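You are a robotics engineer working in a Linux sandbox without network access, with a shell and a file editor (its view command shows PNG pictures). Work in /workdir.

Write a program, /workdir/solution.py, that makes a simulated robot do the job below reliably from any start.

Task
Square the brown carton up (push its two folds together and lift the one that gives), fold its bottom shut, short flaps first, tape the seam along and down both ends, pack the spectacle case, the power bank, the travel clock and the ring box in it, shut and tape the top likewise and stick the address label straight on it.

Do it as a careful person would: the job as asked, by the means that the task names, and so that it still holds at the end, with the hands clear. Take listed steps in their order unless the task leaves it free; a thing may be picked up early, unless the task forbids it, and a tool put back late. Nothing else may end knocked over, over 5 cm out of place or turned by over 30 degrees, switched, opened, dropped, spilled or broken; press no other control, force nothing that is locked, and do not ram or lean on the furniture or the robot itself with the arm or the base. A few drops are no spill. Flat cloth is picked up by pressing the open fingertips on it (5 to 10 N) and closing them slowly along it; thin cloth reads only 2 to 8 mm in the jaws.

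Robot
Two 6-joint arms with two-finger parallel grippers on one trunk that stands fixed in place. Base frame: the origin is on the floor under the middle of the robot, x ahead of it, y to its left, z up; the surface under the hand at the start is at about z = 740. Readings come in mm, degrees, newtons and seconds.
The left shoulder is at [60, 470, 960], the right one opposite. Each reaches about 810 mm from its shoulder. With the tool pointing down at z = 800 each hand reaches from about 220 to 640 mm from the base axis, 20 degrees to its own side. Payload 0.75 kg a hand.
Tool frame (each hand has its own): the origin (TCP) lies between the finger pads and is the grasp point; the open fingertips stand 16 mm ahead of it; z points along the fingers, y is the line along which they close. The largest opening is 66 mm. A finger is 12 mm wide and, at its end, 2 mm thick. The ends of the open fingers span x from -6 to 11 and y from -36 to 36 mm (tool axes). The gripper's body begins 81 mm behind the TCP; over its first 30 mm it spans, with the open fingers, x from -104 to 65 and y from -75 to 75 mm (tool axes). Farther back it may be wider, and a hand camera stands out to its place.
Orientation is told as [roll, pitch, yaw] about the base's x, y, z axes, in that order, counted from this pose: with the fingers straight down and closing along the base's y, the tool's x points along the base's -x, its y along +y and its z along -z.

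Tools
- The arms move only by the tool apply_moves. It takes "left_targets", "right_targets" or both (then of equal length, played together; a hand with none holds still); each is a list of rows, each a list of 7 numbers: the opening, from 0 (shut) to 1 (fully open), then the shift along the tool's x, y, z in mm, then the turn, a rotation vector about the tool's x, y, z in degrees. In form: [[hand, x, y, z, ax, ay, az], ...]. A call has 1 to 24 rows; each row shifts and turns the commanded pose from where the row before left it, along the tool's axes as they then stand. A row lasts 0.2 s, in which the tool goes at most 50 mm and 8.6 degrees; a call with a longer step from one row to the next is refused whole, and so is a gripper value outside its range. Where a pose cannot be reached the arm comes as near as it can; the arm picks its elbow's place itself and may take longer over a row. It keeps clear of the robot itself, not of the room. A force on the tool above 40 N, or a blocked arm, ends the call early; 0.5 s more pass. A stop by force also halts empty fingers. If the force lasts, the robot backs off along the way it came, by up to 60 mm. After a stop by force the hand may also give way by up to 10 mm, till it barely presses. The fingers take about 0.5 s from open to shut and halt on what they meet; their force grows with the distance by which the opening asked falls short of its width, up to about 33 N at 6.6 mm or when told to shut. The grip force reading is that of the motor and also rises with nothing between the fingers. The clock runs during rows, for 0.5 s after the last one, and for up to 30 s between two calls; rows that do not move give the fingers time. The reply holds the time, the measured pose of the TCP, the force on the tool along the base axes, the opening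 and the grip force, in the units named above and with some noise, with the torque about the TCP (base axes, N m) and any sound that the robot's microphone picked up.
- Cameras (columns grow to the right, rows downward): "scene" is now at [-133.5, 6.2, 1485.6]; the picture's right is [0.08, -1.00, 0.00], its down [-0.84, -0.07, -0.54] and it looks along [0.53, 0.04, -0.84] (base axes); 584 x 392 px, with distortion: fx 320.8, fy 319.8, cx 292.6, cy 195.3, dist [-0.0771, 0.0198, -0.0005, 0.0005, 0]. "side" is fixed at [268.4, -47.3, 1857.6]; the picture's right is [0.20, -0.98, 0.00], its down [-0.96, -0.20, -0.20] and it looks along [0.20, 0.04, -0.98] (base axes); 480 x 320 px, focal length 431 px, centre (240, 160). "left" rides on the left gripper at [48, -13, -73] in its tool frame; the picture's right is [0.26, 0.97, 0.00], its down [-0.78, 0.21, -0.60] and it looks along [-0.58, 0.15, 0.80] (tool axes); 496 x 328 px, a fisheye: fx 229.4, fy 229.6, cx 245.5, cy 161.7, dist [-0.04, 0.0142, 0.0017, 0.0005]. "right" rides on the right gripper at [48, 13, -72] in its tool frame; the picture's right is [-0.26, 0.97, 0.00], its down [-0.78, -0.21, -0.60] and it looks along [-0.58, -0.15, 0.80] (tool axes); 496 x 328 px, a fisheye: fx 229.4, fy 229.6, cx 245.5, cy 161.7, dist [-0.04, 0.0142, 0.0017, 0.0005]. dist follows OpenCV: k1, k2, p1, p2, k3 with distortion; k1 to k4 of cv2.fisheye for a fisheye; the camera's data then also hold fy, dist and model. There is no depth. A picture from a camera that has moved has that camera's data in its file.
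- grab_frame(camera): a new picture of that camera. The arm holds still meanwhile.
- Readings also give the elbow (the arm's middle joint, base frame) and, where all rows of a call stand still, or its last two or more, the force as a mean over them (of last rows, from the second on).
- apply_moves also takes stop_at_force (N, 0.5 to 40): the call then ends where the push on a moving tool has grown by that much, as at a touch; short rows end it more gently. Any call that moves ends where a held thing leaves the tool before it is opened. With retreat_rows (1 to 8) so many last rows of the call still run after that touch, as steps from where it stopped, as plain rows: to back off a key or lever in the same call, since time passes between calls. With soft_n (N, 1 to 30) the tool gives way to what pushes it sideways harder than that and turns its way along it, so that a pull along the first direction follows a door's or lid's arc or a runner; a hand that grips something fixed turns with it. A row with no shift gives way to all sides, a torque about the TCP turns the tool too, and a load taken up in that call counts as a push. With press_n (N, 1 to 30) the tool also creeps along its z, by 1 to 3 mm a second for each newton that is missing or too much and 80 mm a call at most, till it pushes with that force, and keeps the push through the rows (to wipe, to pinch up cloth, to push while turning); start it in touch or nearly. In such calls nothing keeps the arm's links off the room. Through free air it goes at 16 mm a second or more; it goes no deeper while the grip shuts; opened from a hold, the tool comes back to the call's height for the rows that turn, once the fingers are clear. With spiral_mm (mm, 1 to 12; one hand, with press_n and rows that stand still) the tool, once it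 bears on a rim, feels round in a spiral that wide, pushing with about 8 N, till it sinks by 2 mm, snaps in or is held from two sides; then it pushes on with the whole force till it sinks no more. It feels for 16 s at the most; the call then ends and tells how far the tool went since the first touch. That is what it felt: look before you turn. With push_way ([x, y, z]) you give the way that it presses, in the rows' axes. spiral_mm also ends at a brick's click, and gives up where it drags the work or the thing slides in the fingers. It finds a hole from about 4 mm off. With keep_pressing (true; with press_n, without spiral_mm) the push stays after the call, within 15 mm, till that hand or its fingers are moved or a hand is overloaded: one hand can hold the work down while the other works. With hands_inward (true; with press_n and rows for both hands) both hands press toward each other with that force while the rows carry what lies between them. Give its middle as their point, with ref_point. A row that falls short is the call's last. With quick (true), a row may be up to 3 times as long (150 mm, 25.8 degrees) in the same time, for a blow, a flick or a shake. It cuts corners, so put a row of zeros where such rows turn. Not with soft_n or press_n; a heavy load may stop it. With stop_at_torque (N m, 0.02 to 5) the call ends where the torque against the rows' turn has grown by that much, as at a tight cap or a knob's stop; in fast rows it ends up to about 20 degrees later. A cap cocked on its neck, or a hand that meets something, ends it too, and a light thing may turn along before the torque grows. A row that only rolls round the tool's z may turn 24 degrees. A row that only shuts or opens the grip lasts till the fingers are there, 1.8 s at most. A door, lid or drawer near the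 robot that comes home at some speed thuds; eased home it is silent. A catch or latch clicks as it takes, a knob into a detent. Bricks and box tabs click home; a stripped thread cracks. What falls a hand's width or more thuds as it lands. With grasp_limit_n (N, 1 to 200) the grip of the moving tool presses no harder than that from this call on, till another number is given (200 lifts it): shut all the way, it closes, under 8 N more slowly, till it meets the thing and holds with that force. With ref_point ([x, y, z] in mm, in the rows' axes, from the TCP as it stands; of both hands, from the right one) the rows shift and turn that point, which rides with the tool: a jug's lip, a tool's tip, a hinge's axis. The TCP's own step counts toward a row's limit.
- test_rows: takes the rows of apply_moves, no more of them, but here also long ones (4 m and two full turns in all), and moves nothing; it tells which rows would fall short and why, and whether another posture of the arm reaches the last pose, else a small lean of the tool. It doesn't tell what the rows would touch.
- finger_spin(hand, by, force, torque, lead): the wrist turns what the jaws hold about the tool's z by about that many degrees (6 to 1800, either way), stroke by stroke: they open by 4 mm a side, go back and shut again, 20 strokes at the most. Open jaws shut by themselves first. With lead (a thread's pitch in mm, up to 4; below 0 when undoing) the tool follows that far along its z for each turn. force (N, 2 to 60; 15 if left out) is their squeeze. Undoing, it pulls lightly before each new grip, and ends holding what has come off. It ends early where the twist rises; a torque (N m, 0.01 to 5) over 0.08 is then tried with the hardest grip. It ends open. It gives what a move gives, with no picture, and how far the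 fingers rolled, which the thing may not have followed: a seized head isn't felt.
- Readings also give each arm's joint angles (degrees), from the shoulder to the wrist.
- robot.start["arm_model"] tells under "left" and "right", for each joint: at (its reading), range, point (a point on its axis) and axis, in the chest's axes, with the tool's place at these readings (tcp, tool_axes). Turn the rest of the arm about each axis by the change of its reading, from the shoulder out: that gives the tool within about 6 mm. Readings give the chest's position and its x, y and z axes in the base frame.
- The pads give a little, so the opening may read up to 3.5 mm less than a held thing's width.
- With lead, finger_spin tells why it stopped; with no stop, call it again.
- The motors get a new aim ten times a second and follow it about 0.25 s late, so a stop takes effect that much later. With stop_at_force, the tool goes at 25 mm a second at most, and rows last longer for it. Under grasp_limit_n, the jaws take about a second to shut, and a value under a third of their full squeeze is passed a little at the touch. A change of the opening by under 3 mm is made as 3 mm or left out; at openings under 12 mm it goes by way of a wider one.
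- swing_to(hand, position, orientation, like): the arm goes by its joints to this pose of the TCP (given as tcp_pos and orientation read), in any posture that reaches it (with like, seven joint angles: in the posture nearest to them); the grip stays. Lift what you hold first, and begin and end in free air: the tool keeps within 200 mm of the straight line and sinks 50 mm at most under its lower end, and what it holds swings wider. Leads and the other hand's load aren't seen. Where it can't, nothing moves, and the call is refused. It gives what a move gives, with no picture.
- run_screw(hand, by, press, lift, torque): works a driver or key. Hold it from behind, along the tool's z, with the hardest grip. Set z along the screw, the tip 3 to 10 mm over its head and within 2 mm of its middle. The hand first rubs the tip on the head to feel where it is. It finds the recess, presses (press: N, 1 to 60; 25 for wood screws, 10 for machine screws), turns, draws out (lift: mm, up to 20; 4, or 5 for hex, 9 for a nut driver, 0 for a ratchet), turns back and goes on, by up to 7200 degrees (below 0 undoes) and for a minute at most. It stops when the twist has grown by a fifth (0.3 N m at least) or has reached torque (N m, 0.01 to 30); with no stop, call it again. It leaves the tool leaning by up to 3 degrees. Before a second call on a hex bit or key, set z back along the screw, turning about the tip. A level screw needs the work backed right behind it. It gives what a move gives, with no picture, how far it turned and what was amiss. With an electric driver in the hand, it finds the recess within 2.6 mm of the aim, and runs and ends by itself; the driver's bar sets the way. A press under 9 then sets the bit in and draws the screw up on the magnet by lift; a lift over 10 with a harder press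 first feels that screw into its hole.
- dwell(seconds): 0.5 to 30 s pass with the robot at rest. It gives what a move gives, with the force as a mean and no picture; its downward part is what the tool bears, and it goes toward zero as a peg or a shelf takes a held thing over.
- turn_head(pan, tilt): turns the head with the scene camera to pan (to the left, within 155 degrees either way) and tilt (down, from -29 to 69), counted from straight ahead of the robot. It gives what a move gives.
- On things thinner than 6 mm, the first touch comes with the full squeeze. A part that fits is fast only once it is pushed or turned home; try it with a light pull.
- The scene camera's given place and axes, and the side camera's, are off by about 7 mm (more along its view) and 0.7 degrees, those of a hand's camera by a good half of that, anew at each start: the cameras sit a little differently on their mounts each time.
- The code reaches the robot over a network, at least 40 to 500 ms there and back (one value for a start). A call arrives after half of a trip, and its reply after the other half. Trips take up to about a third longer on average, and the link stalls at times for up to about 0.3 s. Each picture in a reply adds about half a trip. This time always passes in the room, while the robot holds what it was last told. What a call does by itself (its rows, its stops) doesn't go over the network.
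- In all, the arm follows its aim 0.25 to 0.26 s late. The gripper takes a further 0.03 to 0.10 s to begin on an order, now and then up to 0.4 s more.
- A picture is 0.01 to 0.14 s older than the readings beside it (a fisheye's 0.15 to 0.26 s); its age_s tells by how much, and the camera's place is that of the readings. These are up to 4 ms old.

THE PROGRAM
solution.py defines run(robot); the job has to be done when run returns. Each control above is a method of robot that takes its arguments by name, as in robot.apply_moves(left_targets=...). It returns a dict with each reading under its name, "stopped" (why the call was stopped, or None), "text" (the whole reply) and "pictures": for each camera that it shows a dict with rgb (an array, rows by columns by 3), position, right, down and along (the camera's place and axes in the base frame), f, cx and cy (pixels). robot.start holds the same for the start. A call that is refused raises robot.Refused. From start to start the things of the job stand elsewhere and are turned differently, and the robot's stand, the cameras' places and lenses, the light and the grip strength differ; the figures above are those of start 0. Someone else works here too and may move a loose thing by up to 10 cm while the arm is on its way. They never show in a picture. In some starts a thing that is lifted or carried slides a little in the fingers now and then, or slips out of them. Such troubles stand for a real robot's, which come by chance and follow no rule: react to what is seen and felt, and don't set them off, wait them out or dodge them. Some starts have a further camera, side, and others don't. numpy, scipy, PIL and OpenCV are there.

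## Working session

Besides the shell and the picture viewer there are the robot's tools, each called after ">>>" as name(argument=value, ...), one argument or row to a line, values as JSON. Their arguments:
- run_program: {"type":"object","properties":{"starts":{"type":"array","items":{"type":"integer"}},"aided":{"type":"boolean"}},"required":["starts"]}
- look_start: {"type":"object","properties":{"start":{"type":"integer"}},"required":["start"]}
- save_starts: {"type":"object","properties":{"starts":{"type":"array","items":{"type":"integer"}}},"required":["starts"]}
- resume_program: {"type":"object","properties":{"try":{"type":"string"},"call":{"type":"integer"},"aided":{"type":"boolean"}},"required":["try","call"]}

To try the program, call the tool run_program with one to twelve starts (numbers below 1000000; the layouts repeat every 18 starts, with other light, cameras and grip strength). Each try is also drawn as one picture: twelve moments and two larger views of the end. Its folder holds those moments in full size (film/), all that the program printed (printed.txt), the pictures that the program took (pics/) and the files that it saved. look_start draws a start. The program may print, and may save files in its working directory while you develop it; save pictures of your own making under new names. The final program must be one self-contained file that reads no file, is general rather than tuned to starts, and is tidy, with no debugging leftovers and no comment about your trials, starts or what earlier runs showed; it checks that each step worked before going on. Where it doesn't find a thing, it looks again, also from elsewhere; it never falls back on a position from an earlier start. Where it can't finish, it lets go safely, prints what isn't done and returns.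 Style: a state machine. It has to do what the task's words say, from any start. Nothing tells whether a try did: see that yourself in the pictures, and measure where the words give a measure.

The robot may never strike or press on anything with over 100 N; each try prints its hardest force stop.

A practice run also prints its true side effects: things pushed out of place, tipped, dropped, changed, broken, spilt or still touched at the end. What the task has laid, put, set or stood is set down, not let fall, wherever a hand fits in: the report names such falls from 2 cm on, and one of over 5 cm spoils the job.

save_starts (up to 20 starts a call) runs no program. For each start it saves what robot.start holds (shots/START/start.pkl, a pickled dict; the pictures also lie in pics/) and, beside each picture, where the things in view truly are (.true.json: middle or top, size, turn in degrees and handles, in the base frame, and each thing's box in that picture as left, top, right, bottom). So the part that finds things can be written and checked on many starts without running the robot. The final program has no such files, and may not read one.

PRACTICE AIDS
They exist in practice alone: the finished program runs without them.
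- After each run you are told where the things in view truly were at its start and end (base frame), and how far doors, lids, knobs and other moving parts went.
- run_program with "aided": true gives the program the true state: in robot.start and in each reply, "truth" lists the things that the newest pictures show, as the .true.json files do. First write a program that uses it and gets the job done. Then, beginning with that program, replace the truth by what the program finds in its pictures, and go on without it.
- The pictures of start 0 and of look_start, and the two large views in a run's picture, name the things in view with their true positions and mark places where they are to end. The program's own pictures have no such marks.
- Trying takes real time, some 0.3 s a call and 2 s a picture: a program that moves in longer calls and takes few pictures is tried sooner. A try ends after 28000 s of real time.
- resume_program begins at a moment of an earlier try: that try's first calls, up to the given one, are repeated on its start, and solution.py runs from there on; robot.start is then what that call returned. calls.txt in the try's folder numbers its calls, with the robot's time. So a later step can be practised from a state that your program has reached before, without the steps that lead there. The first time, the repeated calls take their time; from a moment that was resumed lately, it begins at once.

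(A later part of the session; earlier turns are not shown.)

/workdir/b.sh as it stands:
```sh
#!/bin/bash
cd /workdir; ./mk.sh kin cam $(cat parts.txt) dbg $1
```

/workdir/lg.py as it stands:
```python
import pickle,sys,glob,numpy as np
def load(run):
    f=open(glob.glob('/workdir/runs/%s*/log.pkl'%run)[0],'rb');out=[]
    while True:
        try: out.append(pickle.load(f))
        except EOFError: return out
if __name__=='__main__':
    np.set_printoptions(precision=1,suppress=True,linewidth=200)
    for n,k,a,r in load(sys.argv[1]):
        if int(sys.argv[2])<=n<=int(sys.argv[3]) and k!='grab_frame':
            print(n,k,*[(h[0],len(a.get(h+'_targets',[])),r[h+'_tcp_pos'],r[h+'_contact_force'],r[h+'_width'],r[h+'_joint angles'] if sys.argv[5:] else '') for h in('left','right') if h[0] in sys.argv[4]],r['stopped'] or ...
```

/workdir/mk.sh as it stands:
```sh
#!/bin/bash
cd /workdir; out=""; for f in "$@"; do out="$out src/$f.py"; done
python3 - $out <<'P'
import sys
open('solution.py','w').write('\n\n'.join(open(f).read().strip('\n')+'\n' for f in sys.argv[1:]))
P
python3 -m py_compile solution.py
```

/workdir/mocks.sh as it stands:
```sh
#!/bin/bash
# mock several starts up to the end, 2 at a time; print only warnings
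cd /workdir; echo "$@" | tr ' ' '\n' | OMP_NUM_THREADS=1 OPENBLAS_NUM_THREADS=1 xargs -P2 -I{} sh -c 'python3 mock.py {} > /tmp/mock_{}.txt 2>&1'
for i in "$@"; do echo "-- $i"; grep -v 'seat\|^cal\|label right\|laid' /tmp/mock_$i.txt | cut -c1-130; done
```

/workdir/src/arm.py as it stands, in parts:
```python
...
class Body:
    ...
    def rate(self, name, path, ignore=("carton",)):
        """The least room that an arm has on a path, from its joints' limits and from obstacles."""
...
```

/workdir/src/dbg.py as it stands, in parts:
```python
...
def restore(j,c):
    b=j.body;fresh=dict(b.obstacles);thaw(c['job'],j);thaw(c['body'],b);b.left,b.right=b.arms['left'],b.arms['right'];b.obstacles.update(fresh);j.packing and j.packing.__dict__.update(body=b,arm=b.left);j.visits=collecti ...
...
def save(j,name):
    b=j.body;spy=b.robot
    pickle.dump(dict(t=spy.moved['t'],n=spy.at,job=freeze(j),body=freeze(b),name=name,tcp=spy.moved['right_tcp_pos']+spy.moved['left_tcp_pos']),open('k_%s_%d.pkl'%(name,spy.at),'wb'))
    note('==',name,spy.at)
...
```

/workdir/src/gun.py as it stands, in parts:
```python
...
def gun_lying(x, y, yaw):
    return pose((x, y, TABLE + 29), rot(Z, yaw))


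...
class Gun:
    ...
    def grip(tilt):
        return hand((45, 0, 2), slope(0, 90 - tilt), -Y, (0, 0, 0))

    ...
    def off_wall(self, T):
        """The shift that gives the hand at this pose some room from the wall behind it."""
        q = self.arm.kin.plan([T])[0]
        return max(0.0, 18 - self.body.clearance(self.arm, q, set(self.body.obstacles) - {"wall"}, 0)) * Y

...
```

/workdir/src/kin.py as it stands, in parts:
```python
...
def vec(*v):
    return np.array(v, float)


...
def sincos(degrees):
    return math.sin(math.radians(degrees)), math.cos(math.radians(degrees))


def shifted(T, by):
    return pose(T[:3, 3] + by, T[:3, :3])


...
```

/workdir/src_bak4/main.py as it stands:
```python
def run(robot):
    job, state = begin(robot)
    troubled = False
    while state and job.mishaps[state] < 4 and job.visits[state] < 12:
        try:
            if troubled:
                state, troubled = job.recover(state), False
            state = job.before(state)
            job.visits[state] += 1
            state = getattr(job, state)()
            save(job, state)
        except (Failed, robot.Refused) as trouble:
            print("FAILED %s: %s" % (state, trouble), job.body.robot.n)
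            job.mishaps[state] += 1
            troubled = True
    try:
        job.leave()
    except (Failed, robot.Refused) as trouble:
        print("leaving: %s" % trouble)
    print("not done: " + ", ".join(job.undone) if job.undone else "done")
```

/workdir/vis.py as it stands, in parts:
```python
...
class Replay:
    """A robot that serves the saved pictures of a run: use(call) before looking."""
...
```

>>> resume_program(
  try="107_start5003",
  call=571,
)

```text
start 5003: the program crashed; ended at 1232 s after 0 calls; force stops 1, the hardest at 40 N; side effects: none; picture: runs/113_start5003/film.png
truly, at the start (base frame, mm): brown carton middle [445.0, 45.0, 742.0], turned -90.0 degrees; spectacle case middle [370.0, 235.0, 757.0], turned -2.0 degrees; brown carton inside top [400.0, 45.0, 828.0], turned -90.0 degrees; power bank middle [424.0, 414.0, 751.0], turned -122.0 degrees; travel clock middle [289.0, 417.0, 753.0], turned -5.0 degrees; ring box middle [535.0, 246.0, 757.0], turned 152.0 degrees; address label middle [605.0, -410.0, 815.0], turned -90.0 degrees; brown carton back bottom flap middle [351.0, -125.0, 752.0], turned to 0.0 degrees (shut 90.0, open 0.0); brown carton left wall middle [445.0, 80.0, 749.0], turned to 2.0 degrees (shut 90.0, open 0.0); brown carton left top flap middle [535.0, 80.0, 749.0], turned to 0.0 degrees (shut 90.0, open 0.0); brown carton front bottom flap middle [351.0, 45.0, 742.0], turned to 0.0 degrees (shut 90.0, open 0.0); brown carton left bottom flap middle [355.0, 80.0, 749.0], turned to 0.0 degrees (shut 90.0, open 0.0); brown carton back wall middle [445.0, -125.0, 752.0], turned to 178.0 degrees (shut 90.0, open 0.0); brown carton front top flap middle [539.0, 45.0, 742.0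], turned to 0.0 degrees (shut 90.0, open 0.0); brown carton back top flap middle [539.0, -125.0, 752.0], turned to 0.0 degrees (shut 90.0, open 0.0); red tape gun middle [411.0, -396.0, 769.0], turned 45.0 degrees
truly, at the end (base frame, mm): brown carton middle [312.0, -156.0, 792.0], turned 142.0 degrees; spectacle case middle [359.0, -80.0, 762.0], turned -128.0 degrees; power bank middle [419.0, -129.0, 758.0], turned 142.0 degrees; travel clock middle [308.0, -44.0, 760.0], turned 52.0 degrees; ring box middle [361.0, -85.0, 796.0], turned 53.0 degrees; address label middle [616.0, -403.0, 815.0], turned -89.0 degrees; red tape gun middle [500.0, -455.0, 769.0], turned 130.0 degrees; label feeder middle [642.0, -403.0, 777.0], turned -89.0 degrees; brown carton left wall middle [462.0, -162.0, 792.0], turned to 89.9 degrees (shut 90.0, open 0.0); brown carton left top flap middle [427.0, -135.0, 841.0], turned to 87.6 degrees (shut 90.0, open 0.0); brown carton left bottom flap middle [427.0, -135.0, 745.0], turned to 89.8 degrees (shut 90.0, open 0.0); brown carton front top flap middle [333.0, -129.0, 869.0], turned to 53.4 degrees (shut 90.0, open 0.0)
truly, parts that move: brown carton back bottom flap turns from 90 (shut) to 0 (open) degrees: 0 at the start, 0 to 90.4 on the way, 90 at the end; brown carton left wall turns from 90 (shut) to 0 (open) degrees: 2 at the start, 2 to 135 on the way, 89.9 at the end; brown carton left top flap turns from 90 (shut) to 0 (open) degrees: 0 at the start, 0 to 143.8 on the way, 87.6 at the end; brown carton front bottom flap turns from 90 (shut) to 0 (open) degrees: 0 at the start, 0 to 90.4 on the way, 90 at the end; brown carton left bottom flap turns from 90 (shut) to 0 (open) degrees: 0 at the start, -0.5 to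 147.9 on the way, 89.8 at the end; brown carton back wall turns from 90 (shut) to 0 (open) degrees: 178 at the start, 45 to 178 on the way, 90.1 at the end; brown carton front top flap turns from 90 (shut) to 0 (open) degrees: 0 at the start, -0.3 to 90.3 on the way, 53.4 at the end; brown carton back top flap turns from 90 (shut) to 0 (open) degrees: 0 at the start, -0.5 to 90.3 on the way, 53.3 at the end
Traceback (most recent call last):
  File "solution.py", line 2294, in run
    j,state=begin(robot);b=j.body;j.mishaps.clear()
            ~~~~~^^^^^^^
  File "solution.py", line 2256, in begin
    d,f,c=best;assert d<14,'NO CHECKPOINT';restore(j,c);spy.n=spy.at=c['n'];j.body.update(robot.start);world(j.body,j.carton)
                      ^^^^
AssertionError: NO CHECKPOINT
```

```bash
cd /workdir; grep -A22 "\[121  13  25\]" runs/112_start114/notes.txt | cut -c1-60; grep -A4 "== take_gun" runs/107_start5003/notes.txt | tail -6; python3 - <<'E'
from PIL import Image
import glob
f=sorted(glob.glob('runs/112_start114/pics/*_scene.png'))[-1]
Image.open(f).convert('RGB').crop((240,130,440,290)).resize((600,480),Image.LANCZOS).save('v/f.png')
E
```

```text
#234 [121  13  25] [124  16] 0.0
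#236 [134  -7  62] [131  11] 0.2
#237 [143  -7  62] [140  11] 0.2
#238 [152  -7  62] [154  -7] 0.0
#239 [154  -8  62] [152  -5] 0.0
#240 [152 -10  62] [146  -9] 0.5 rip
#241 [146  -6  62] [141  -7] 1.4
#242 [141   4  62] [140   1] 1.4 rip
#243 [140   9  62] [140   4] 1.4
#244 [140  -3  62] [140  -3] 1.4 rip
#245 [140 -22  62] [140 -21] 1.4 rip
#246 [140 -37  62] [139 -36] 1.4
#247 [139 -37  50] [136 -39] 1.4
#248 [136 -37  43] [137 -41] 1.4 snap
#249 [165 -52  30] [167 -52] 0.8
#250 [175  40  10] [179  42] 0.5
== lay_gun 253
    fit right [ 3.   1.9 -4. ] 0.54/73
    fit right [5.8 0.7 0.4] 0.51/69
== check_tape 266
    fit scene [371.7 -95.3 143.9  91.5] 0.89/86
    fit scene [371.1 -94.9 143.9  91.9] 0.76/98
  see inverted 372 -95 144 91 87 90 88 90
--
== take_gun 514
    fit scene [ 359.2 -472.5   44.9] 0.91/87
    fit right [ 358.9 -469.8   45. ] 0.78/167
    fit right [ 358.7 -470.    44.9] 0.85/206
    fit right [ 0.2  0.6 -0.1] 0.54/71
```

View /workdir/v/f.png

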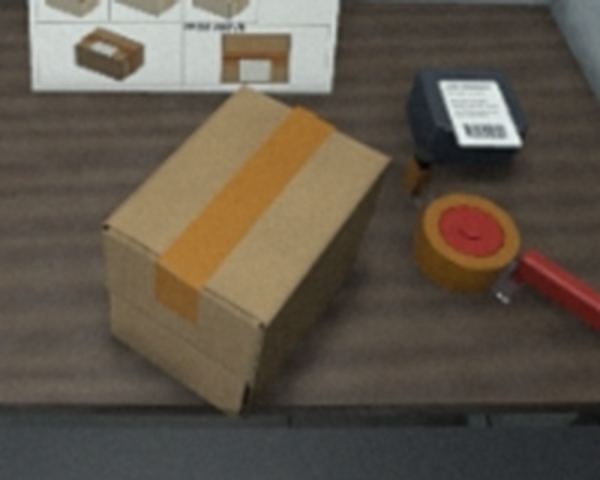

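```bash
cd /workdir && grep -A60 "== take_gun 514" runs/107_start5003/notes.txt | grep -v "^#" | sed -n 6,16p; cat > q8.py <<'E'
from vis import *
R=Replay('107_start5003');c=pickle.load(open(sorted(glob.glob(R.dir+'/k_take_gun_*.pkl'))[0],'rb'));restore(R.j,c);body=R.j.body;gun=R.j.gun
def room(p,t):
    G=gun_lying(*p)@gun.grip(t);return body.rate('right',[shifted(G,90*Z),G],('tools','carton'))
for mid in((420,-400),(500,-455),(350,-470)):
    print(mid)
    for h in range(-180,180,30):
        p=vec(*(vec(*mid)-91*vec(*sincos(h)[::-1])),h)
        sh=gun.off_wall(gun_lying(*p)@gun.grip(45))
        print('  %d: %.0f/%.0f s%.0f>%.0f'%(h,room(p,45),room(p,12),sh[1],room(p+sh,45)),end='')
    print()
E
python3 q8.py
```

```text
    fit right [ 0.2  0.5 11.8] 0.55/72
== tape 529
    fit scene [357.7 -86.7 142.6  88.9] 0.82/101
  see upright 358 -87 143 89 50 88 54 88
    fit scene [ 554.  -542.5   93.8] 0.72/53
    fit right [ 551.6 -538.2   93.2] 0.82/140
    fit right [ 551.7 -538.9   93. ] 0.68/159
    fit right [ 552.6 -484.2   92.9] 0.67/115
    fit right [ 552.9 -485.7   93.2] 0.74/145
    fit right [  3.4   0.6 -12. ] 0.82/102
    fit right [ 3.5  0.5 -0.1] 0.82/102
(420, -400)
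  -180: 10/20 s0>10  -150: 11/20 s0>11  -120: 18/20 s0>18  -90: 25/20 s0>25  -60: 25/20 s0>25  -30: 25/20 s0>25  0: 15/13 s0>15  30: 17/18 s0>17  60: 25/20 s0>25  90: 20/20 s3>23  120: 25/20 s0>25  150: 16/20 s0>16
(500, -455)
  -180: -23/20 s0>-23  -150: -8/20 s0>-8  -120: 7/20 s0>7  -90: 22/20 s0>22  -60: 25/20 s0>25  -30: 25/20 s0>25  0: -0/-2 s0>-0  30: 25/20 s0>25  60: -15/20 s38>23  90: -35/12 s58>23  120: -15/20 s38>11  150: -8/20 s0>-8
(350, -470)
  -180: 23/20 s0>23  -150: 25/20 s0>25  -120: 25/20 s0>25  -90: 25/20 s0>25  -60: 25/20 s0>25  -30: -28/15 s0>-28  0: -5/-5 s0>-5  30: -28/15 s0>-28  60: -30/8 s53>22  90: -50/-3 s73>23  120: -30/8 s53>23  150: 25/20 s0>25
```

```bash
cd /workdir && cat fin.sh && wc -l src/*.py && cat src/gun.py
```

```text
#!/bin/bash
cd /workdir; ./mk.sh kin cam $(cat parts.txt) main
   357 src/arm.py
   116 src/cal.py
    57 src/cam.py
   144 src/carry.py
    76 src/carton.py
    85 src/dbg.py
    10 src/e27.py
    13 src/e28.py
     2 src/e29.py
     2 src/e30.py
    12 src/e31.py
    20 src/e32.py
    22 src/e33.py
     4 src/e34.py
    27 src/e35.py
     2 src/e36.py
    14 src/e37.py
     2 src/e38.py
     6 src/e39.py
     7 src/e40.py
     8 src/e41.py
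    15 src/e42.py
    14 src/e43.py
     5 src/e44.py
    11 src/e45.py
     2 src/e46.py
    17 src/e47.py
    10 src/e48.py
    17 src/e49.py
    18 src/e50.py
    65 src/fold.py
   193 src/goods.py
   130 src/gun.py
   294 src/job.py
   187 src/kin.py
    90 src/label.py
    18 src/main.py
   198 src/see.py
   113 src/square.py
   157 src/tape.py
     2 src/whole.py
  2542 total
# ---- Taping ----

# The gun as boxes, x from the handle's middle to its nose: the handle, the roll of tape and the roll's hub.
GUN = ([(np.eye(4), vec(66, *half)) for half in ((11, 9), (9, 13), (5, 15))] + prism(pose((127, 27, 0)), 54, 25)
       + prism(pose((127, 27, 24.5)), 38, 1))
GUN_PARTS = [vec((-64, 0, 0), (64, 0, 0)).repeat(8, 0) + 16 * np.tile(CORNERS, (2, 1)),
             vec(127, 27, 0) + CORNERS * (50, 50, 27), vec(210, -20, 0) + CORNERS * (34, 24, 29)]
ROLLER = vec(232, -31, 0)


def gun_views(body, picture):
    """The handle with the orange roll, and the red handle with the roll's hub."""
    red, yellow, _ = against_card(body, picture)
    return [(picture, ramp(red + yellow, -0.05, 0.25), *range(11)),
            (picture, ramp(red, 0.3, 0.55), 0, 1, 2, *range(11, 19))]


def gun_lying(x, y, yaw):
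    return pose((x, y, TABLE + 29), rot(Z, yaw))


def see_gun(body, picture, guess=None):
    """Where the tape gun lies flat, as the middle of its handle and the way to its nose, or None."""
    views = gun_views(body, picture)
    if guess is None:
        red_parts = [(np.eye(4), vec(64, 11, 1))] + prism(pose((127, 27, 0)), 36, 1, 3)
        *guess, contrast = locate(views[1][:2], red_parts, TABLE + 45, range(0, 360, 6), PLAN[..., 1] < 150)
        if contrast < 0.52:
            return None
    reaches = (8, 5, 3, 3) if picture.camera == "scene" else (24, 12, 6, 3)
    fit = Fit(lambda x: (placed(gun_lying(*x), GUN), None), views, guess, (10, 10, 5), reaches)
    return fit.x if fit.share > 0.33 else None


class Gun:
    """The right hand takes the tape gun by its handle and puts it back where it lay."""

    TILT = 45

    def __init__(self, body):
        self.body, self.arm = body, body.right
        self.home, self.taken, self.away = None, False, False

    @staticmethod
    def grip(tilt):
        return hand((45, 0, 2), slope(0, 90 - tilt), -Y, (0, 0, 0))

    def hold(self, grasp):
        self.arm.grasp = grasp
        self.arm.carry(4, apply(grasp, (105, 8, 0)), [apply(grasp, part) for part in GUN_PARTS], apply(grasp, ROLLER))

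    def holds(self):
        return self.taken and self.arm.grip == 0 and 18 < self.arm.width < 29

    def check(self):
        if not self.holds():
            raise Failed("the tape gun is not in the hand")

    def droop(self):
        """Looks how the gun sits in the jaws and tells by how many degrees its nose has sunk there."""
        self.check()
        self.hold(see_held(self.body, self.arm, gun_views, GUN, inv(self.grip(57))))
        return math.degrees(math.acos(-self.arm.grasp[2, 2])) - self.TILT

    def off_wall(self, T):
        """The shift that gives the hand at this pose some room from the wall behind it."""
        q = self.arm.kin.plan([T])[0]
        return max(0.0, 18 - self.body.clearance(self.arm, q, set(self.body.obstacles) - {"wall"}, 0)) * Y

    def grasp(self, place, tilt):
        """Shuts the jaws on the handle, looking on the way; tells where the gun lies."""
        body, grip = self.body, gun_lying(*place) @ self.grip(tilt)
        path = [shifted(grip, 90 * Z), grip]
        if body.rate("right", path, ("tools", "carton")) < -8:
            raise Failed("the hand has no room to take the tape gun")
        body.travel(grip={"right": 1}, right=path)
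        for height, limit in ((90, 25), (45, 10)):
            body.move(right=shifted(grip, height * Z), speed=60)
            seen = see_gun(body, body.look("right"), place)
            if seen is None or np.linalg.norm(seen - place) > limit:
                raise Failed("the tape gun was moved")
            place, grip = seen, gun_lying(*seen) @ self.grip(tilt)
        body.move(right=grip, speed=30, settle=1.5)
        if not 18 < body.jaws("right", 0, 6) < 27:
            raise Failed("the hand missed the tape gun")
        return place

    def let_go(self):
        self.arm.carry()
        self.body.jaws("right", 0, 3)
        self.body.jaws("right", 0.8, 4)
        self.taken = False
        self.body.move(right=shifted(self.arm.goal, 90 * Z), speed=60)

    def take(self):
        """Picks the gun up; if it lies too near the wall for the working grip, it is first slid away a little."""
        body = self.body
        place = body.seek("tape gun", lambda picture: see_gun(body, picture), "right")
        self.arm.carry()
        shift = self.off_wall(gun_lying(*place) @ self.grip(self.TILT))
        if shift[1] > 8:
            place = self.grasp(place, 12) + shift
            body.move(right=shifted(self.arm.goal, shift), speed=20, settle=2)
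            self.let_go()
        place = self.grasp(place, self.TILT)
        if self.home is None or not self.away and np.linalg.norm(place - self.home) > 25:
            self.home = place
        self.taken, self.away, grip = True, True, self.arm.goal
        self.hold(inv(self.grip(self.TILT)))
        for height, speed in ((40, 25), (130, 70)):
            body.move(right=shifted(grip, height * Z), speed=speed)
            self.check()
        self.droop()

    def lay(self):
        """Lowers the gun till it lies flat; a sunken nose lands first and turns back in the jaws."""
        body, lying = self.body, gun_lying(*self.home)
        grip = lying @ self.grip(self.TILT)
        body.travel(rate=35, right=[shifted(grip, self.off_wall(grip) + by * Z) for by in (130, 0)])
        droop = self.droop()
        droop *= droop > 3
        down = lying @ inv(self.arm.grasp) @ pose((0, 0, 0), rot(Y, -droop))
        down = shifted(down, self.off_wall(down))
        body.move(right=shifted(down, (20 + 3.4 * droop) * Z), speed=50, settle=2.5)
        self.check()
        body.move(right=shifted(down, -2 * Z), speed=8, stop_at_force=38)
        if self.arm.T[2, 3] > down[2, 3] + 15:
            raise Failed("something is in the tape gun's place")
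        self.away = False
        self.let_go()
```

```bash
cd /workdir && cat src/job.py src/main.py
```

```text
# ---- The state machine ----

class Job:
    """Each state is a method that does one step, checks it and names the next state."""

    # The state to go on with when one has gone wrong and the hands are empty.
    GO_ON_WITH = {"tape": "take_gun", "lay_gun": "take_gun", "check_tape": "take_gun", "stow": "take_good",
                  "rearrange": "take_good", "lay_label": "smooth_label"}
    # Where a state needs the carton, and how exactly, in the steps of Carton.off.
    PLACES = {"fold_short": (BENCH, 1), "fold_long": (BENCH, 2), "take_gun": (BENCH, 1.3), "flip": (BENCH, 1.7),
              "take_good": (PACKING, 3), "peel_label": (BENCH, 3)}

    def __init__(self, robot):
        self.body = Body(robot)
        self.gun = Gun(self.body)
        self.carton = self.found = self.packing = self.labelling = self.waiting = None
        self.taped, self.unpacked, self.outcomes = False, list(GOODS), []
        self.visits, self.mishaps = collections.Counter(), collections.Counter()
        self.shifts = self.alarms = 0
        self.undone = ["square the carton up", "fold the bottom shut", "tape the bottom",
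                       *("pack the " + good.name for good in GOODS), "fold the top shut", "tape the top",
                       "stick the label on straight"]

    def may_try(self, state):
        return state is not None and self.mishaps[state] < 4 and self.visits[state] < 12

    def enter(self, state):
        """This state, or first the one that brings the carton to where this one needs it."""
        if state in self.PLACES and self.misplaced(state) and self.shifts < 5:
            self.waiting, state = state, "shift"
        self.shifts = self.shifts + 1 if state == "shift" else 0
        self.visits[state] += 1
        return state

    def misplaced(self, state):
        place, slack = self.PLACES[state]
        return self.carton.off(place) > slack

    def done(self, step):
        """Ticks a step off; the next one has all its tries before it."""
        step = step.format("bottom" if self.carton.stance == INVERTED else "top")
        if step in self.undone:
            self.undone.remove(step)
            self.visits.clear()
            self.mishaps.clear()

    def note_carton(self, carton):
        self.carton, self.body.obstacles["carton"] = carton, carton.bounds()

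    def find(self, *guesses, **doubts):
        """Takes the hands away and looks for the carton."""
        body, guesses = self.body, guesses or [self.carton]
        body.obstacles["carton"], middle = guesses[0].bounds(), guesses[0].middle
        body.withdraw()
        lookouts = [(vec(middle[0] + x, middle[1] + y, 1230), middle) for x, y in ((-80, 260), (40, 120))]
        self.note_carton(body.seek("carton", lambda view: see_carton(body, view, guesses, **doubts), "left", lookouts))
        self.outcomes = []
        return self.carton

    def confirm(self, *outcomes, within=14):
        """Makes sure that the carton has stayed put while the hands came; outcomes are how a mishap may leave it.

        The arms hide a part of it, so each alarm in a row widens the tolerance.
        """
        seen = see_carton(self.body, self.body.look("scene"), [self.carton], least=0.25)
        if seen is None or distance(seen.frame, self.carton.frame) > within + 5 * self.alarms:
            self.alarms += 1
            self.note_carton(seen or self.carton)
            raise Failed("the carton seems to have been moved")
        self.outcomes, self.alarms = outcomes, 0

    def move_carton(self, frames, end, result, least_room=-math.inf):
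        """Carries the carton through these frames, unless the hands would have too little room."""
        paths, room = plan_carry(self.body, frames, end)
        if room < least_room:
            return False
        self.body.travel(grip=1, **paths)
        self.confirm(result, Carton(result.stance, *(result.x + self.carton.x)[:4] / 2))
        carry(self.body, paths)
        self.find(result, shear=5)
        return True

    def packed(self):
        self.done("pack the " + self.unpacked.pop(0).name)
        self.find()
        return "take_good" if self.unpacked else "fold_short"

    # The states.

    def start(self):
        """Finds the flat carton and calibrates the arms and the cameras on it."""
        body = self.body
        pan, tilt = ((0, 50), (0, 58), (12, 58), (-12, 58))[self.mishaps["start"]]
        body.robot.turn_head(pan=pan, tilt=tilt)
        body.obstacles["table"] = pose((500, 0, TABLE + 30)), vec(500, 700, 60)
        body.joints({name: REST for name in SIDE})
        for name in SIDE:
            body.swing(name, REST)
        flat = Carton(LYING, *calibrate(body), 2)
        del body.obstacles["table"]
        self.found = self.find(flat)
        return "square"

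    def square(self):
        """Works on the lying carton until it is seen to stay square."""
        carton = self.carton
        if carton.shear > 78:
            self.done("square the carton up")
            return "stand"
        way = Squaring(self.body, carton, self.found, self.visits["square"] - 1)
        way.hover()
        self.confirm(*(way.carton(angle, way.slide(angle)) for angle in range(2, 100, 15)))
        result = (crack if way.flat else bend)(self.body, way)
        self.find(*map(result.sheared, (0, -10, 10)), shear=12)
        return "square"

    def stand(self):
        """Stands the carton bottom up; where the hands have no room for that, they first take it to open ground."""
        carton = self.carton
        if carton.stance == INVERTED:
            return "fold_short"
        least_room = 12 if np.linalg.norm(carton.x[:3] - OPEN_GROUND) > 25 else -math.inf
        if not self.move_carton(stand_frames(carton, STAND), -1, Carton(INVERTED, *STAND, 90), least_room):
            self.move_carton(slide_frames(carton, OPEN_GROUND), -1, Carton(LYING, *OPEN_GROUND, carton.shear))
        return "stand"

    def shift(self):
        """Carries the carton by its short flaps or, once they are folded, shoves it."""
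        carton, place = self.carton, self.PLACES[self.waiting][0]
        result = Carton(carton.stance, *place, *carton.x[3:])
        if carton.flaps[1::2].max() < 20:
            self.move_carton(slide_frames(carton, place), 1, result)
        else:
            paths = plan_shove(self.body, carton, place)
            self.body.travel(grip=1, **paths)
            self.confirm(result)
            shove(self.body, paths)
            self.find(result, carton)
        return self.waiting

    def fold_short(self):
        way = ShortFold(self.body, self.carton)
        way.hover()
        self.confirm(*(self.carton.with_flaps(0, angle) for angle in (30, 60, 87)))
        way.fold()
        self.find(self.carton.with_flaps(0, 87), flaps=3)
        return "fold_long"

    def fold_long(self):
        way = LongFold(self.body, self.carton)
        way.hover()
        self.confirm(*(self.carton.with_flaps(angle, 88) for angle in (25, 53)))
        way.fold()
        if self.find(self.carton.with_flaps(53, 88), flaps=8).flaps[::2].min() < 40:
            raise Failed("a long flap has sprung back")
        self.done("fold the {} shut")
        return "take_gun"

    def take_gun(self):
        self.gun.take()
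        return "lay_gun" if self.taped else "tape"

    def tape(self):
        way = Taping(self.body, self.carton, self.gun)
        way.hover()
        self.confirm(*(self.carton.with_flaps(angle, 90) for angle in (70, 90)))
        way.tape()
        self.taped = True
        self.note_carton(self.carton.with_flaps(90, 90))
        self.body.withdraw("left")
        return "lay_gun"

    def lay_gun(self):
        self.gun.lay()
        taped, self.taped = self.taped, False
        if taped:
            return "check_tape"
        self.find(self.carton, *self.outcomes, flaps=8)
        return "take_gun"

    def check_tape(self):
        if not is_taped(self.body, self.find(self.carton, self.carton.with_flaps(55, 88), flaps=3)):
            raise Failed("the tape does not lie all along the seam and down both ends")
        self.done("tape the {}")
        self.body.withdraw()
        return "flip" if self.carton.stance == INVERTED else "peel_label"

    def flip(self):
        way = Flip(self.body, self.carton)
        way.hover()
        self.confirm(Carton(UPRIGHT, *PACKING))
        way.turn()
        return "check_flip"

    def check_flip(self):
        """The carton has the same outline either way up, but the tape tells which way it stands."""
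        carton = self.find(*self.outcomes, Carton(UPRIGHT, *self.carton.x[:3]), shear=1, flaps=3)
        unturned = Carton(INVERTED, *carton.x[:4]).with_flaps(90, 90)
        if not shows_tape(self.body.look("scene"), unturned.rim, SEAM):
            return "take_good"
        self.note_carton(unturned)
        return "flip"

    def take_good(self):
        """Picks the next thing up; one that was lost and is not on the table is looked for in the carton."""
        body, (good, *others) = self.body, self.unpacked
        picture, area = body.look("scene"), ON_TABLE & ~self.carton.footprint()
        for other in others:
            place = see_good(body, other, picture, area)
            if place is not None:
                body.obstacles[other.name] = other.lying(*place), other.half
        try:
            place = body.seek(good.name, lambda view: see_good(body, good, view, area), "left")
        except Failed:
            if self.packing and self.packing.good is good and self.packing.fell_into(self.carton):
                return self.packed()
            raise
        body.obstacles[good.name] = good.lying(*place), good.half
        self.packing = Packing(body, good, place)
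        if self.packing.best_room(place) < 3 and self.visits["rearrange"] < 2:
            return "rearrange"
        self.packing.take(self.carton)
        del body.obstacles[good.name]
        return "stow"

    def rearrange(self):
        self.packing.rearrange()
        return "take_good"

    def stow(self):
        self.packing.hover(self.carton)
        self.confirm()
        self.packing.set_down(self.carton)
        return self.packed()

    def peel_label(self):
        self.labelling = Labelling(self.body)
        self.labelling.peel()
        return "lay_label"

    def lay_label(self):
        self.labelling.hover(self.carton)
        self.confirm(within=25)
        self.labelling.lay()
        return "smooth_label"

    def smooth_label(self):
        if self.labelling.smooth() < 6:
            self.done("stick the label on straight")
        return None

    # When a step has gone wrong.

    def recover(self, state):
        """Frees the hands, finds the carton anew and names the state to go on with."""
        body = self.body
        body.back_off()
        if self.gun.holds():
            body.withdraw("left")
            return "lay_gun"
        if state == "lay_label" and body.right.held:
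            self.find()
            return state
        if state == "stow" and self.packing.holds():
            self.find()
            if not self.misplaced("take_good"):
                return state
            self.packing.put_back()
        for name, arm in body.arms.items():
            arm.carry()
            body.jaws(name, 1)
        if state in ("flip", "check_flip"):
            return "check_flip"
        if state != "start":
            self.find(self.carton, *self.outcomes, shear=12 if state == "square" else 3, flaps=6)
        return self.waiting if state == "shift" else self.GO_ON_WITH.get(state, state)

    def leave(self):
        """Sets down what the hands still hold, opens them and takes them away."""
        body = self.body
        body.back_off()
        try:
            if self.gun.holds():
                self.gun.lay()
            if self.packing and self.packing.holds():
                self.packing.put_back()
        finally:
            for name, arm in body.arms.items():
                if arm.held:
                    body.move(stop_at_force=15, speed=20, **{name: shifted(arm.goal, (TABLE - arm.goal[2, 3]) * Z)})
                arm.carry()
                body.jaws(name, 1)
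            body.back_off()
            body.withdraw()
def run(robot):
    """Runs the states until the job is done or one of them has gone wrong too often."""
    job, state, troubled = Job(robot), "start", False
    while job.may_try(state):
        try:
            if troubled:
                state, troubled = job.recover(state), False
            state = job.enter(state)
            state = getattr(job, state)()
        except Exception as trouble:
            print("%s: %s" % (state, trouble))
            job.mishaps[state] += 1
            troubled = True
    try:
        job.leave()
    except Exception as trouble:
        print("while letting go: %s" % trouble)
    print("not done: " + ", ".join(job.undone) if job.undone else "all done")
```

```bash
cd /workdir && ./b.sh whole && ./mocks.sh 6 13 2>&1 | tail -20; ./fin.sh && wc solution.py && md5sum solution.py && awk 'length>120' solution.py | wc -l && grep -n -i -E "dbg|debug|trial|open\(|pickle|truth|start [0-9]|run [0-9]" solution.py | head; python -m pyflakes solution.py 2>&1 | head
```

```text
-- 6
done
mock done t=1265 calls=601
-- 13
done
mock done t=1182 calls=561
  2223  12948 103104 solution.py
335ea386c643ea6e118807b3da26499f  solution.py
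0
python3.13: No module named pyflakes
```

```bash
cd /workdir && cat src/goods.py src/tape.py
```

```text
# ---- Packing ----

class Good:
    """A thing to pack: its shape, the colour that tells it, how it is held and its slot in the carton.

    The hold is the grip's place along it, its height, tilt and flip; the slot is x, height and yaw.
    """

    def __init__(self, name, half, radius, weight, colour, hold, slot):
        self.name, self.half, self.weight, self.colour = name, vec(*half), weight, colour
        self.boxes = [(np.eye(4), self.half - 0.55 * radius * (1 - axis)) for axis in np.eye(3)]
        self.turns = range(0, 360, 90 if half[0] == half[1] else 180)
        along, height, tilt, flip = hold
        self.grip = hand((along, 0, height), slope(0, 90 - tilt), flip * Y, (0, 0, 0))
        self.slot = pose((slot[0], 0, slot[1] + half[2] - 52.5), rot(Z, slot[2]))

    def views(self, body, picture):
        return [(picture, self.colour(*against_card(body, picture)))]

    def lying(self, x, y, yaw):
        return pose((x, y, TABLE + self.half[2]), rot(Z, yaw))


def blue(red, yellow, light):
    return ramp(-yellow, 0.38, 0.55) * ramp(-red, 0.1, 0.25)


def black(red, yellow, light):
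    return ramp(-red - yellow, 0.32, 0.44) * ramp(yellow, -0.62, -0.5) * ramp(-light, -0.1, 0.2)


def red_and_white(red, yellow, light):
    frame, dial = ramp(red, 0.15, 0.35) * ramp(yellow, -0.62, -0.5), ramp(light, 0.1, 0.3) * ramp(-yellow, 0.1, 0.2)
    patches = cv2.findContours((frame > 0.5).astype(np.uint8), cv2.RETR_EXTERNAL, cv2.CHAIN_APPROX_SIMPLE)[0]
    inside = cv2.drawContours(np.zeros_like(frame), [cv2.convexHull(patch) for patch in patches], -1, 1, -1)
    return np.max([frame, dial, cv2.erode(inside, np.ones((3, 3)))], 0)


def purple(red, yellow, light):
    return ramp(-yellow, 0.42, 0.65) * ramp(red, -0.1, 0.05)


GOODS = (Good("spectacle case", (72.5, 27, 17), 15, 0.8, blue, (24, 10, 25, 1), (11, 4, 90)),
         Good("power bank", (46, 22, 11), 5, 1.2, black, (-10, 11, 25, -1), (-67, 8, 180)),
         Good("travel clock", (27.5, 27.5, 13), 5, 0.6, red_and_white, (-8, 10, 12, -1), (72, 8, 0)),
         Good("ring box", (25, 25, 17), 4, 0.4, purple, (0, 10, 15, 1), (8, 38, 180)))
ON_TABLE = (np.abs(PLAN - (470, 330)) < (260, 310)).all(2)


def see_good(body, good, picture, area):
    """Where a thing lies in an area of the grid PLAN, as x, y and yaw; None if the picture does not show it."""
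    views, yaws = good.views(body, picture), range(0, good.turns[1], 10)
    *start, contrast = locate(views[0], good.boxes[:1], TABLE + 1.5 * good.half[2], yaws, area)
    reaches = (4, 3, 3) if picture.camera == "scene" else (16, 8, 4, 3)
    fit = Fit(lambda x: (placed(good.lying(*x), good.boxes), None), views, start, (6, 6, 12), reaches)
    return fit.x if contrast > 0.3 else None


class Packing:
    """The left hand takes one thing from the table and sets it down in its slot."""

    def __init__(self, body, good, place, grip=None):
        self.body, self.good, self.arm, self.place = body, good, body.left, place
        self.grip, self.aside = good.grip if grip is None else grip, np.zeros(3)

    def over(self, place, back=0.0):
        return self.good.lying(*place) @ self.grip @ pose((max(0.0, 0.7 * back - 20), 0, -back))

    def way_down(self, carton):
        """The hand's poses from above the flaps down to the slot."""
        slot = shifted(carton.frame @ self.good.slot, self.aside)
        inward = -9 * np.sign(self.good.slot[0, 3]) * (abs(self.good.slot[0, 3]) > 30) * carton.frame[:3, 0]
        top = slot[:3, 3] + inward + (carton.middle[2] + 162 + self.good.half[2] - slot[2, 3]) * Z
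        lean = rot(np.cross(Z, self.arm.kin.shoulder - top), 12)
        below = [shifted(slot, by) for by in (inward + 115 * Z, 45 * Z, 12 * Z, -2 * Z)]
        return [T @ self.grip for T in [pose(top, lean @ slot[:3, :3])] + below]

    def room(self, place):
        """The arm's room for taking the thing there; near full stretch the force readings are of no use."""
        path = [self.over(place, 100), self.over(place, 12)]
        reach = min(map(self.arm.kin.reach, path)) - 20
        return min(self.body.rate("left", path, ("goods", self.good.name)), reach, 20)

    def ways_round(self, place):
        return [place + (0, 0, turn) for turn in self.good.turns]

    def best_room(self, place):
        return max(map(self.room, self.ways_round(place)))

    def rating(self, place, way_down):
        room, onward = self.room(place), self.arm.kin.plan([self.over(place, 100), self.over(place, 12)] + way_down)[1]
        return room + np.clip(onward, -5, 5) * (room > 8)

    def free(self, place):
        """How far the thing would be from the others if it lay there."""
        outline = apply(self.good.lying(*place), self.good.half * np.vstack([CORNERS, CORNERS * (0, 1, 1)]))
        return min(gap(outline, *box).min() for key, box in self.body.obstacles.items()
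                   if key not in ("goods", self.good.name))

    def hold(self, grip):
        self.grip, self.arm.grasp = grip, inv(grip)
        self.arm.carry(self.good.weight, inv(grip)[:3, 3], [apply(inv(grip), self.good.half * CORNERS)])

    def holds(self):
        return self.arm.grip == 0 and np.abs(self.arm.width - 2 * self.good.half).min() < 6

    def check(self):
        if not self.holds():
            raise Failed("the %s is not in the hand" % self.good.name)

    def grasp(self, place):
        """Shuts the jaws on the thing, looking on the way down."""
        body, good = self.body, self.good
        self.arm.carry()
        body.travel(grip={"left": 1}, left=[self.over(place, 100), self.over(place)])
        for back, limit in ((100, 30), (50, 12)):
            body.move(left=self.over(place, back), speed=60)
            seen = see_good(body, good, body.look("left"), np.linalg.norm(PLAN - place[:2], axis=2) < 125)
            if seen is not None:
                seen[2] = place[2] + wrap(seen[2] - place[2], good.turns[1])
            if seen is None or np.linalg.norm(seen - place) > limit:
                raise Failed("the %s was moved" % good.name)
            self.place = place = seen
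        body.move(left=self.over(place, 28), speed=40, settle=1.2)
        body.move(left=self.over(place, 10), speed=25, rest=0)
        body.move(left=self.over(place), speed=8)
        body.jaws("left", 0, 5)
        self.hold(self.grip)

    def take(self, carton):
        """Picks the thing up the way round that suits its slot."""
        way_down = self.way_down(carton)
        self.grasp(max(self.ways_round(self.place), key=lambda place: self.rating(place, way_down)))
        for rise, speed in ((0, 25), (22, 25), (72, 50)):
            self.body.move(left=shifted(self.over(self.place), rise * Z), speed=speed, rest=3)
            self.check()

    def rearrange(self):
        """Shifts and turns a thing that lies awkwardly, with whichever grip reaches it, until its own grip does."""
        body = self.body
        grips = [hand((0, 0, 13), slope(0, 65), flip * Y, (0, 0, 0)) for flip in (-1, 1)]
        helper, place = max(((Packing(body, self.good, self.place, grip), place) for grip in grips
                             for place in self.ways_round(self.place)), key=lambda way: way[0].room(way[1]))
        targets = [np.clip(place + (x, y, turn), (280, 200, -720), (640, 480, 720))
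                   for x in (-60, 0, 40) for y in (-40, 0, 40) for turn in (-35, 0, 35)]
        target = max(targets, key=lambda p: min(helper.room(p), self.best_room(p), self.free(p), 15)
                     + min(self.free((p + place) / 2), 5) - np.linalg.norm(p - place) / 25)
        helper.grasp(place)
        body.move(left=[shifted(helper.over(p), 8 * Z) for p in (helper.place, target)], speed=35, turn=20, settle=2)
        helper.check()
        body.move(left=helper.over(target), speed=8)
        helper.let_go()
        body.move(left=[helper.over(target, back) for back in (28, 100)], speed=60)
        body.withdraw("left")

    def hover(self, carton):
        """Brings the thing over the carton and looks how it sits in the jaws."""
        self.body.travel(rate=40, left=self.way_down(carton))
        self.check()
        self.hold(inv(see_held(self.body, self.arm, self.good.views, self.good.boxes)))
        self.grip = shifted(self.good.grip, (self.grip - self.good.grip)[:3, 3] * (0.5, 0, 1))

    def let_go(self):
        self.arm.carry()
        self.body.jaws("left", min(1.0, (max(self.arm.width, 2 * self.good.half[1]) + 10) / OPENING), 4)

    def fell_into(self, carton):
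        picture = self.body.peer("left", shifted(carton.rim, (0, 30, 330))[:3, 3], carton.middle)
        return see_good(self.body, self.good, picture, carton.footprint()) is not None

    def put_back(self):
        down = self.good.lying(*self.place) @ self.grip
        self.body.travel(rate=40, left=[shifted(down, 70 * Z), down])
        self.body.move(left=shifted(down, 14 * Z), speed=40)
        self.body.move(left=down, speed=8)
        self.let_go()

    def set_down(self, carton):
        """Lowers the thing into its slot; if it catches, it is lifted out to be tried a little aside."""
        body, (top, *way, down) = self.body, self.way_down(carton)
        body.move(left=top, speed=40, settle=2)
        for T in way:
            body.move(left=T, speed=45, settle=2 * (T is not way[-1]))
            if np.linalg.norm(self.arm.lag()) > 9:
                self.aside = np.clip(self.aside - self.arm.lag() * (0.7, 0.7, 0), -7, 7)
                body.move(left=top, speed=45)
                raise Failed("the %s did not go down freely" % self.good.name)
        body.move(left=down, speed=8)
        held = self.holds()
        self.let_go()
        body.move(left=way[::-1] + [top], speed=60)
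        if not held:
            raise Failed("the %s slipped out of the hand" % self.good.name)
def gun_at(rim, x, z, lean, y=0.0):
    """The gun with its roller at a place on the seam's plane and its handle leaning ahead."""
    sn, cs = sincos(lean)
    nose = vec(-sn, 0, -cs)
    return rim @ pose((x, y, z), np.column_stack([nose, np.cross(Y, nose), Y])) @ pose(-ROLLER)


class Taping:
    """The left hand keeps the flaps and the carton down while the right one rolls the gun along the seam."""

    WALL = 136.5
    # The roller's way in the rim's frame as x, z and the handle's lean, to choose the arm's posture by.
    COURSE = ((-168, -30, -25), (-146, -52, -38), (-136, 4, -38), (-113, 20, 5), (120, 13, 12), (134, 1, 60),
              (136, -54, 60), (165, -52, 30), (175, 40, 10))

    def __init__(self, body, carton, gun):
        self.body, self.rim, self.gun, self.width = body, carton.rim, gun, body.right.width

    def at(self, x, z, lean):
        return gun_at(self.rim, x, z, lean) @ inv(self.body.right.grasp)

    def astride(self, up):
        return self.rim @ hand((78, 0, 4.5 + up), slope(180, 70), -Y)

    def beside(self, up):
        return self.rim @ hand((52, -68 - 0.3 * up, 4.5 + up), slope(100, 67), slope(10, 0))

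    def along(self, x, z):
        return self.rim[:3, :3] @ vec(x, 0, z)

    def lean(self, x, leans):
        """The first of these leans at an end wall that leaves the arm some reach."""
        for lean in leans:
            if self.body.right.kin.reach(self.at(x, 0, lean)) > 14:
                break
        return lean

    def hover(self):
        body = self.body
        body.left.carry()
        body.travel(rate=35, right=[self.at(*place) for place in self.COURSE])
        if abs(self.gun.droop()) > 20:
            raise Failed("the tape gun has turned in the hand")
        self.width = body.right.width
        body.travel(grip={"left": 1}, left=[self.astride(75), self.astride(0)])

    def hold(self):
        """Presses both long flaps down with the open fingers astride the seam."""
        body = self.body
        body.move(left=self.astride(50), speed=60, settle=2)
        for up, force in ((30, 3), (12, 7), (0, 11), (0, 16)):
            body.left.push = -force * Z
            body.move(left=self.astride(up), speed=25, rest=1)

    def step_aside(self):
        """Takes the left hand out of the way of the gun, on to one flap."""
        body = self.body
        body.left.push = np.zeros(3)
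        between = shifted(self.astride(40), self.rim[:3, :3] @ (20, -90, 0))
        body.move(left=[self.astride(0), self.astride(25), between, self.beside(35), self.beside(8)], speed=70, turn=40)
        body.move(left=self.beside(0), speed=10, rest=0)
        body.left.push = -15 * Z
        body.move(left=self.beside(0), rest=4)

    def pried(self):
        """By how much the gun, twisting under a push on its roller, has pried the jaws apart."""
        return max(0.0, self.body.right.width - self.width)

    def roller(self, side=-1):
        """Where the roller is read to be, and how far the gun's twist has taken it from there to one side."""
        arm = self.body.right
        gun = inv(self.rim) @ arm.T @ arm.grasp
        return apply(gun, ROLLER)[::2], 12.5 * self.pried() * side * np.sign(gun[0, 1]) * gun[:3:2, 1]

    def roll(self, *places, push=(0, 0), speed=30, rest=1):
        """Rolls through these places with this push, which the left hand answers."""
        body = self.body
        body.right.push, body.left.push = self.along(*push), self.along(-0.7 * push[0], -16)
        body.move(left=body.left.goal, right=[self.at(*place) for place in places], speed=speed, turn=20, rest=rest)
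        self.gun.check()

    def wall(self, x, stages):
        """Presses the roller from x on to an end wall and rolls it through these heights and leans, by feel."""
        side, slack = np.sign(x), 0.0
        for (z, lean), force in [(stages[0], 4)] + [(stage, 8) for stage in stages[:1] + stages]:
            self.roll((x, z + slack, lean), push=(-side * force, 0), speed=20, rest=2)
            read, twist = self.roller(side)
            x, slack = read[0] + side * 12 * max(0.0, self.pried() - 1.5), slack + 0.7 * (z - read[1] - twist[1])
            if lean < stages[0][1] and self.body.heard[-1:] == ["snap"]:
                return
            if abs(read[0] + twist[0] - side * self.WALL) > 30 or read[1] + twist[1] > z + 25:
                raise Failed("the roller did not meet the wall")

    def climb(self, lean):
        """Takes the roller from the first wall over the edge and presses it on the flaps."""
        x, z = -113, 20
        self.roll((-137, 5, lean), speed=20)
        self.roll((-135, 16, -24), (-125, z, -8), (x, z, 5), speed=20)
        for _ in range(4):
            behind = -113 - sum(self.roller())[0]
            if behind < 4:
                return self.roll((x, 13, 5), push=(0, -10), speed=15, rest=3)
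            x, z = x + min(behind, 12), z + 5 * (self.pried() > 0.8)
            self.roll((x, z, 5), speed=20, rest=2)
        raise Failed("the roller did not get over the edge")

    def descend(self):
        """Takes the roller over the second edge, farther out while it still rides on the top, and down the wall."""
        self.roll((121, 13, 25), speed=15)
        way = [(131, 10, 45)]
        for tries, x in enumerate((134, 143, 152), 1):
            lean = self.lean(x + 2.5, range(62, 52, -3))
            self.roll(*way, (x + 2, 1, lean), (x, -7, lean), speed=20, rest=2)
            if self.roller()[0][1] + 12 * self.pried() < -3.5:
                down = [(z, lean) for z in [-8] * tries + [-22, -38, -52]]
                return self.wall(x + 2.5, down + [(-52, lean) for lean in (50, 43, 39, 36)])
            way = [(x + 5, 4, lean)]
        raise Failed("the roller did not get over the edge")

    def tape(self):
        """Up the far end, along the seam, down the near end, where the blade cuts the tape off."""
        body = self.body
        body.heard.clear()
        first = self.lean(-self.WALL, range(-40, -24, 3))
        self.hold()
        self.roll((-148, -52, first), speed=40)
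        self.roll((-137, -52, first), speed=15)
        self.wall(-self.WALL, [(z, first) for z in (-52, -38, -22, -4)])
        self.climb(first)
        self.roll((-20, 13, 8), push=(0.5, -10))
        self.step_aside()
        self.roll((120, 13, 12), push=(0, -10), rest=2)
        self.descend()
        self.roll((165, -52, 30))
        self.roll((182, -30, 17), self.COURSE[-1])
        body.left.push = np.zeros(3)
        body.move(left=[self.beside(0), self.beside(45)], speed=50)


SEAM = [(x, 0, 2) for x in range(-105, 106, 21)]


def shows_tape(picture, rim, points):
    """Whether the card is redder at these points of the seam than to both sides of them."""
    pixels = np.array([picture.project(apply(rim, np.add(points, y * Y))) for y in (0, -50, 50)])
    red = sample(tint(picture)[..., 0], pixels)
    shown = np.all([picture.shows(row) for row in pixels], 0)
    return shown.sum() > 1 and (red[0] - red[1:].mean(0))[shown].min() > 0.08


def is_taped(body, carton):
    """Looks at the seam and at both ends."""
    rim, picture = carton.rim, body.look("scene")
    ends = {side: [(124 * side, 0, z) for z in (-12, -22, -32)] for side in (-1, 1)}
    if not all(shows_tape(picture, rim, part) for part in (SEAM, ends[1])):
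        return False
    return shows_tape(body.peer("right", apply(rim, (-260, 0, 100)), apply(rim, ends[-1][1])), rim, ends[-1])
```

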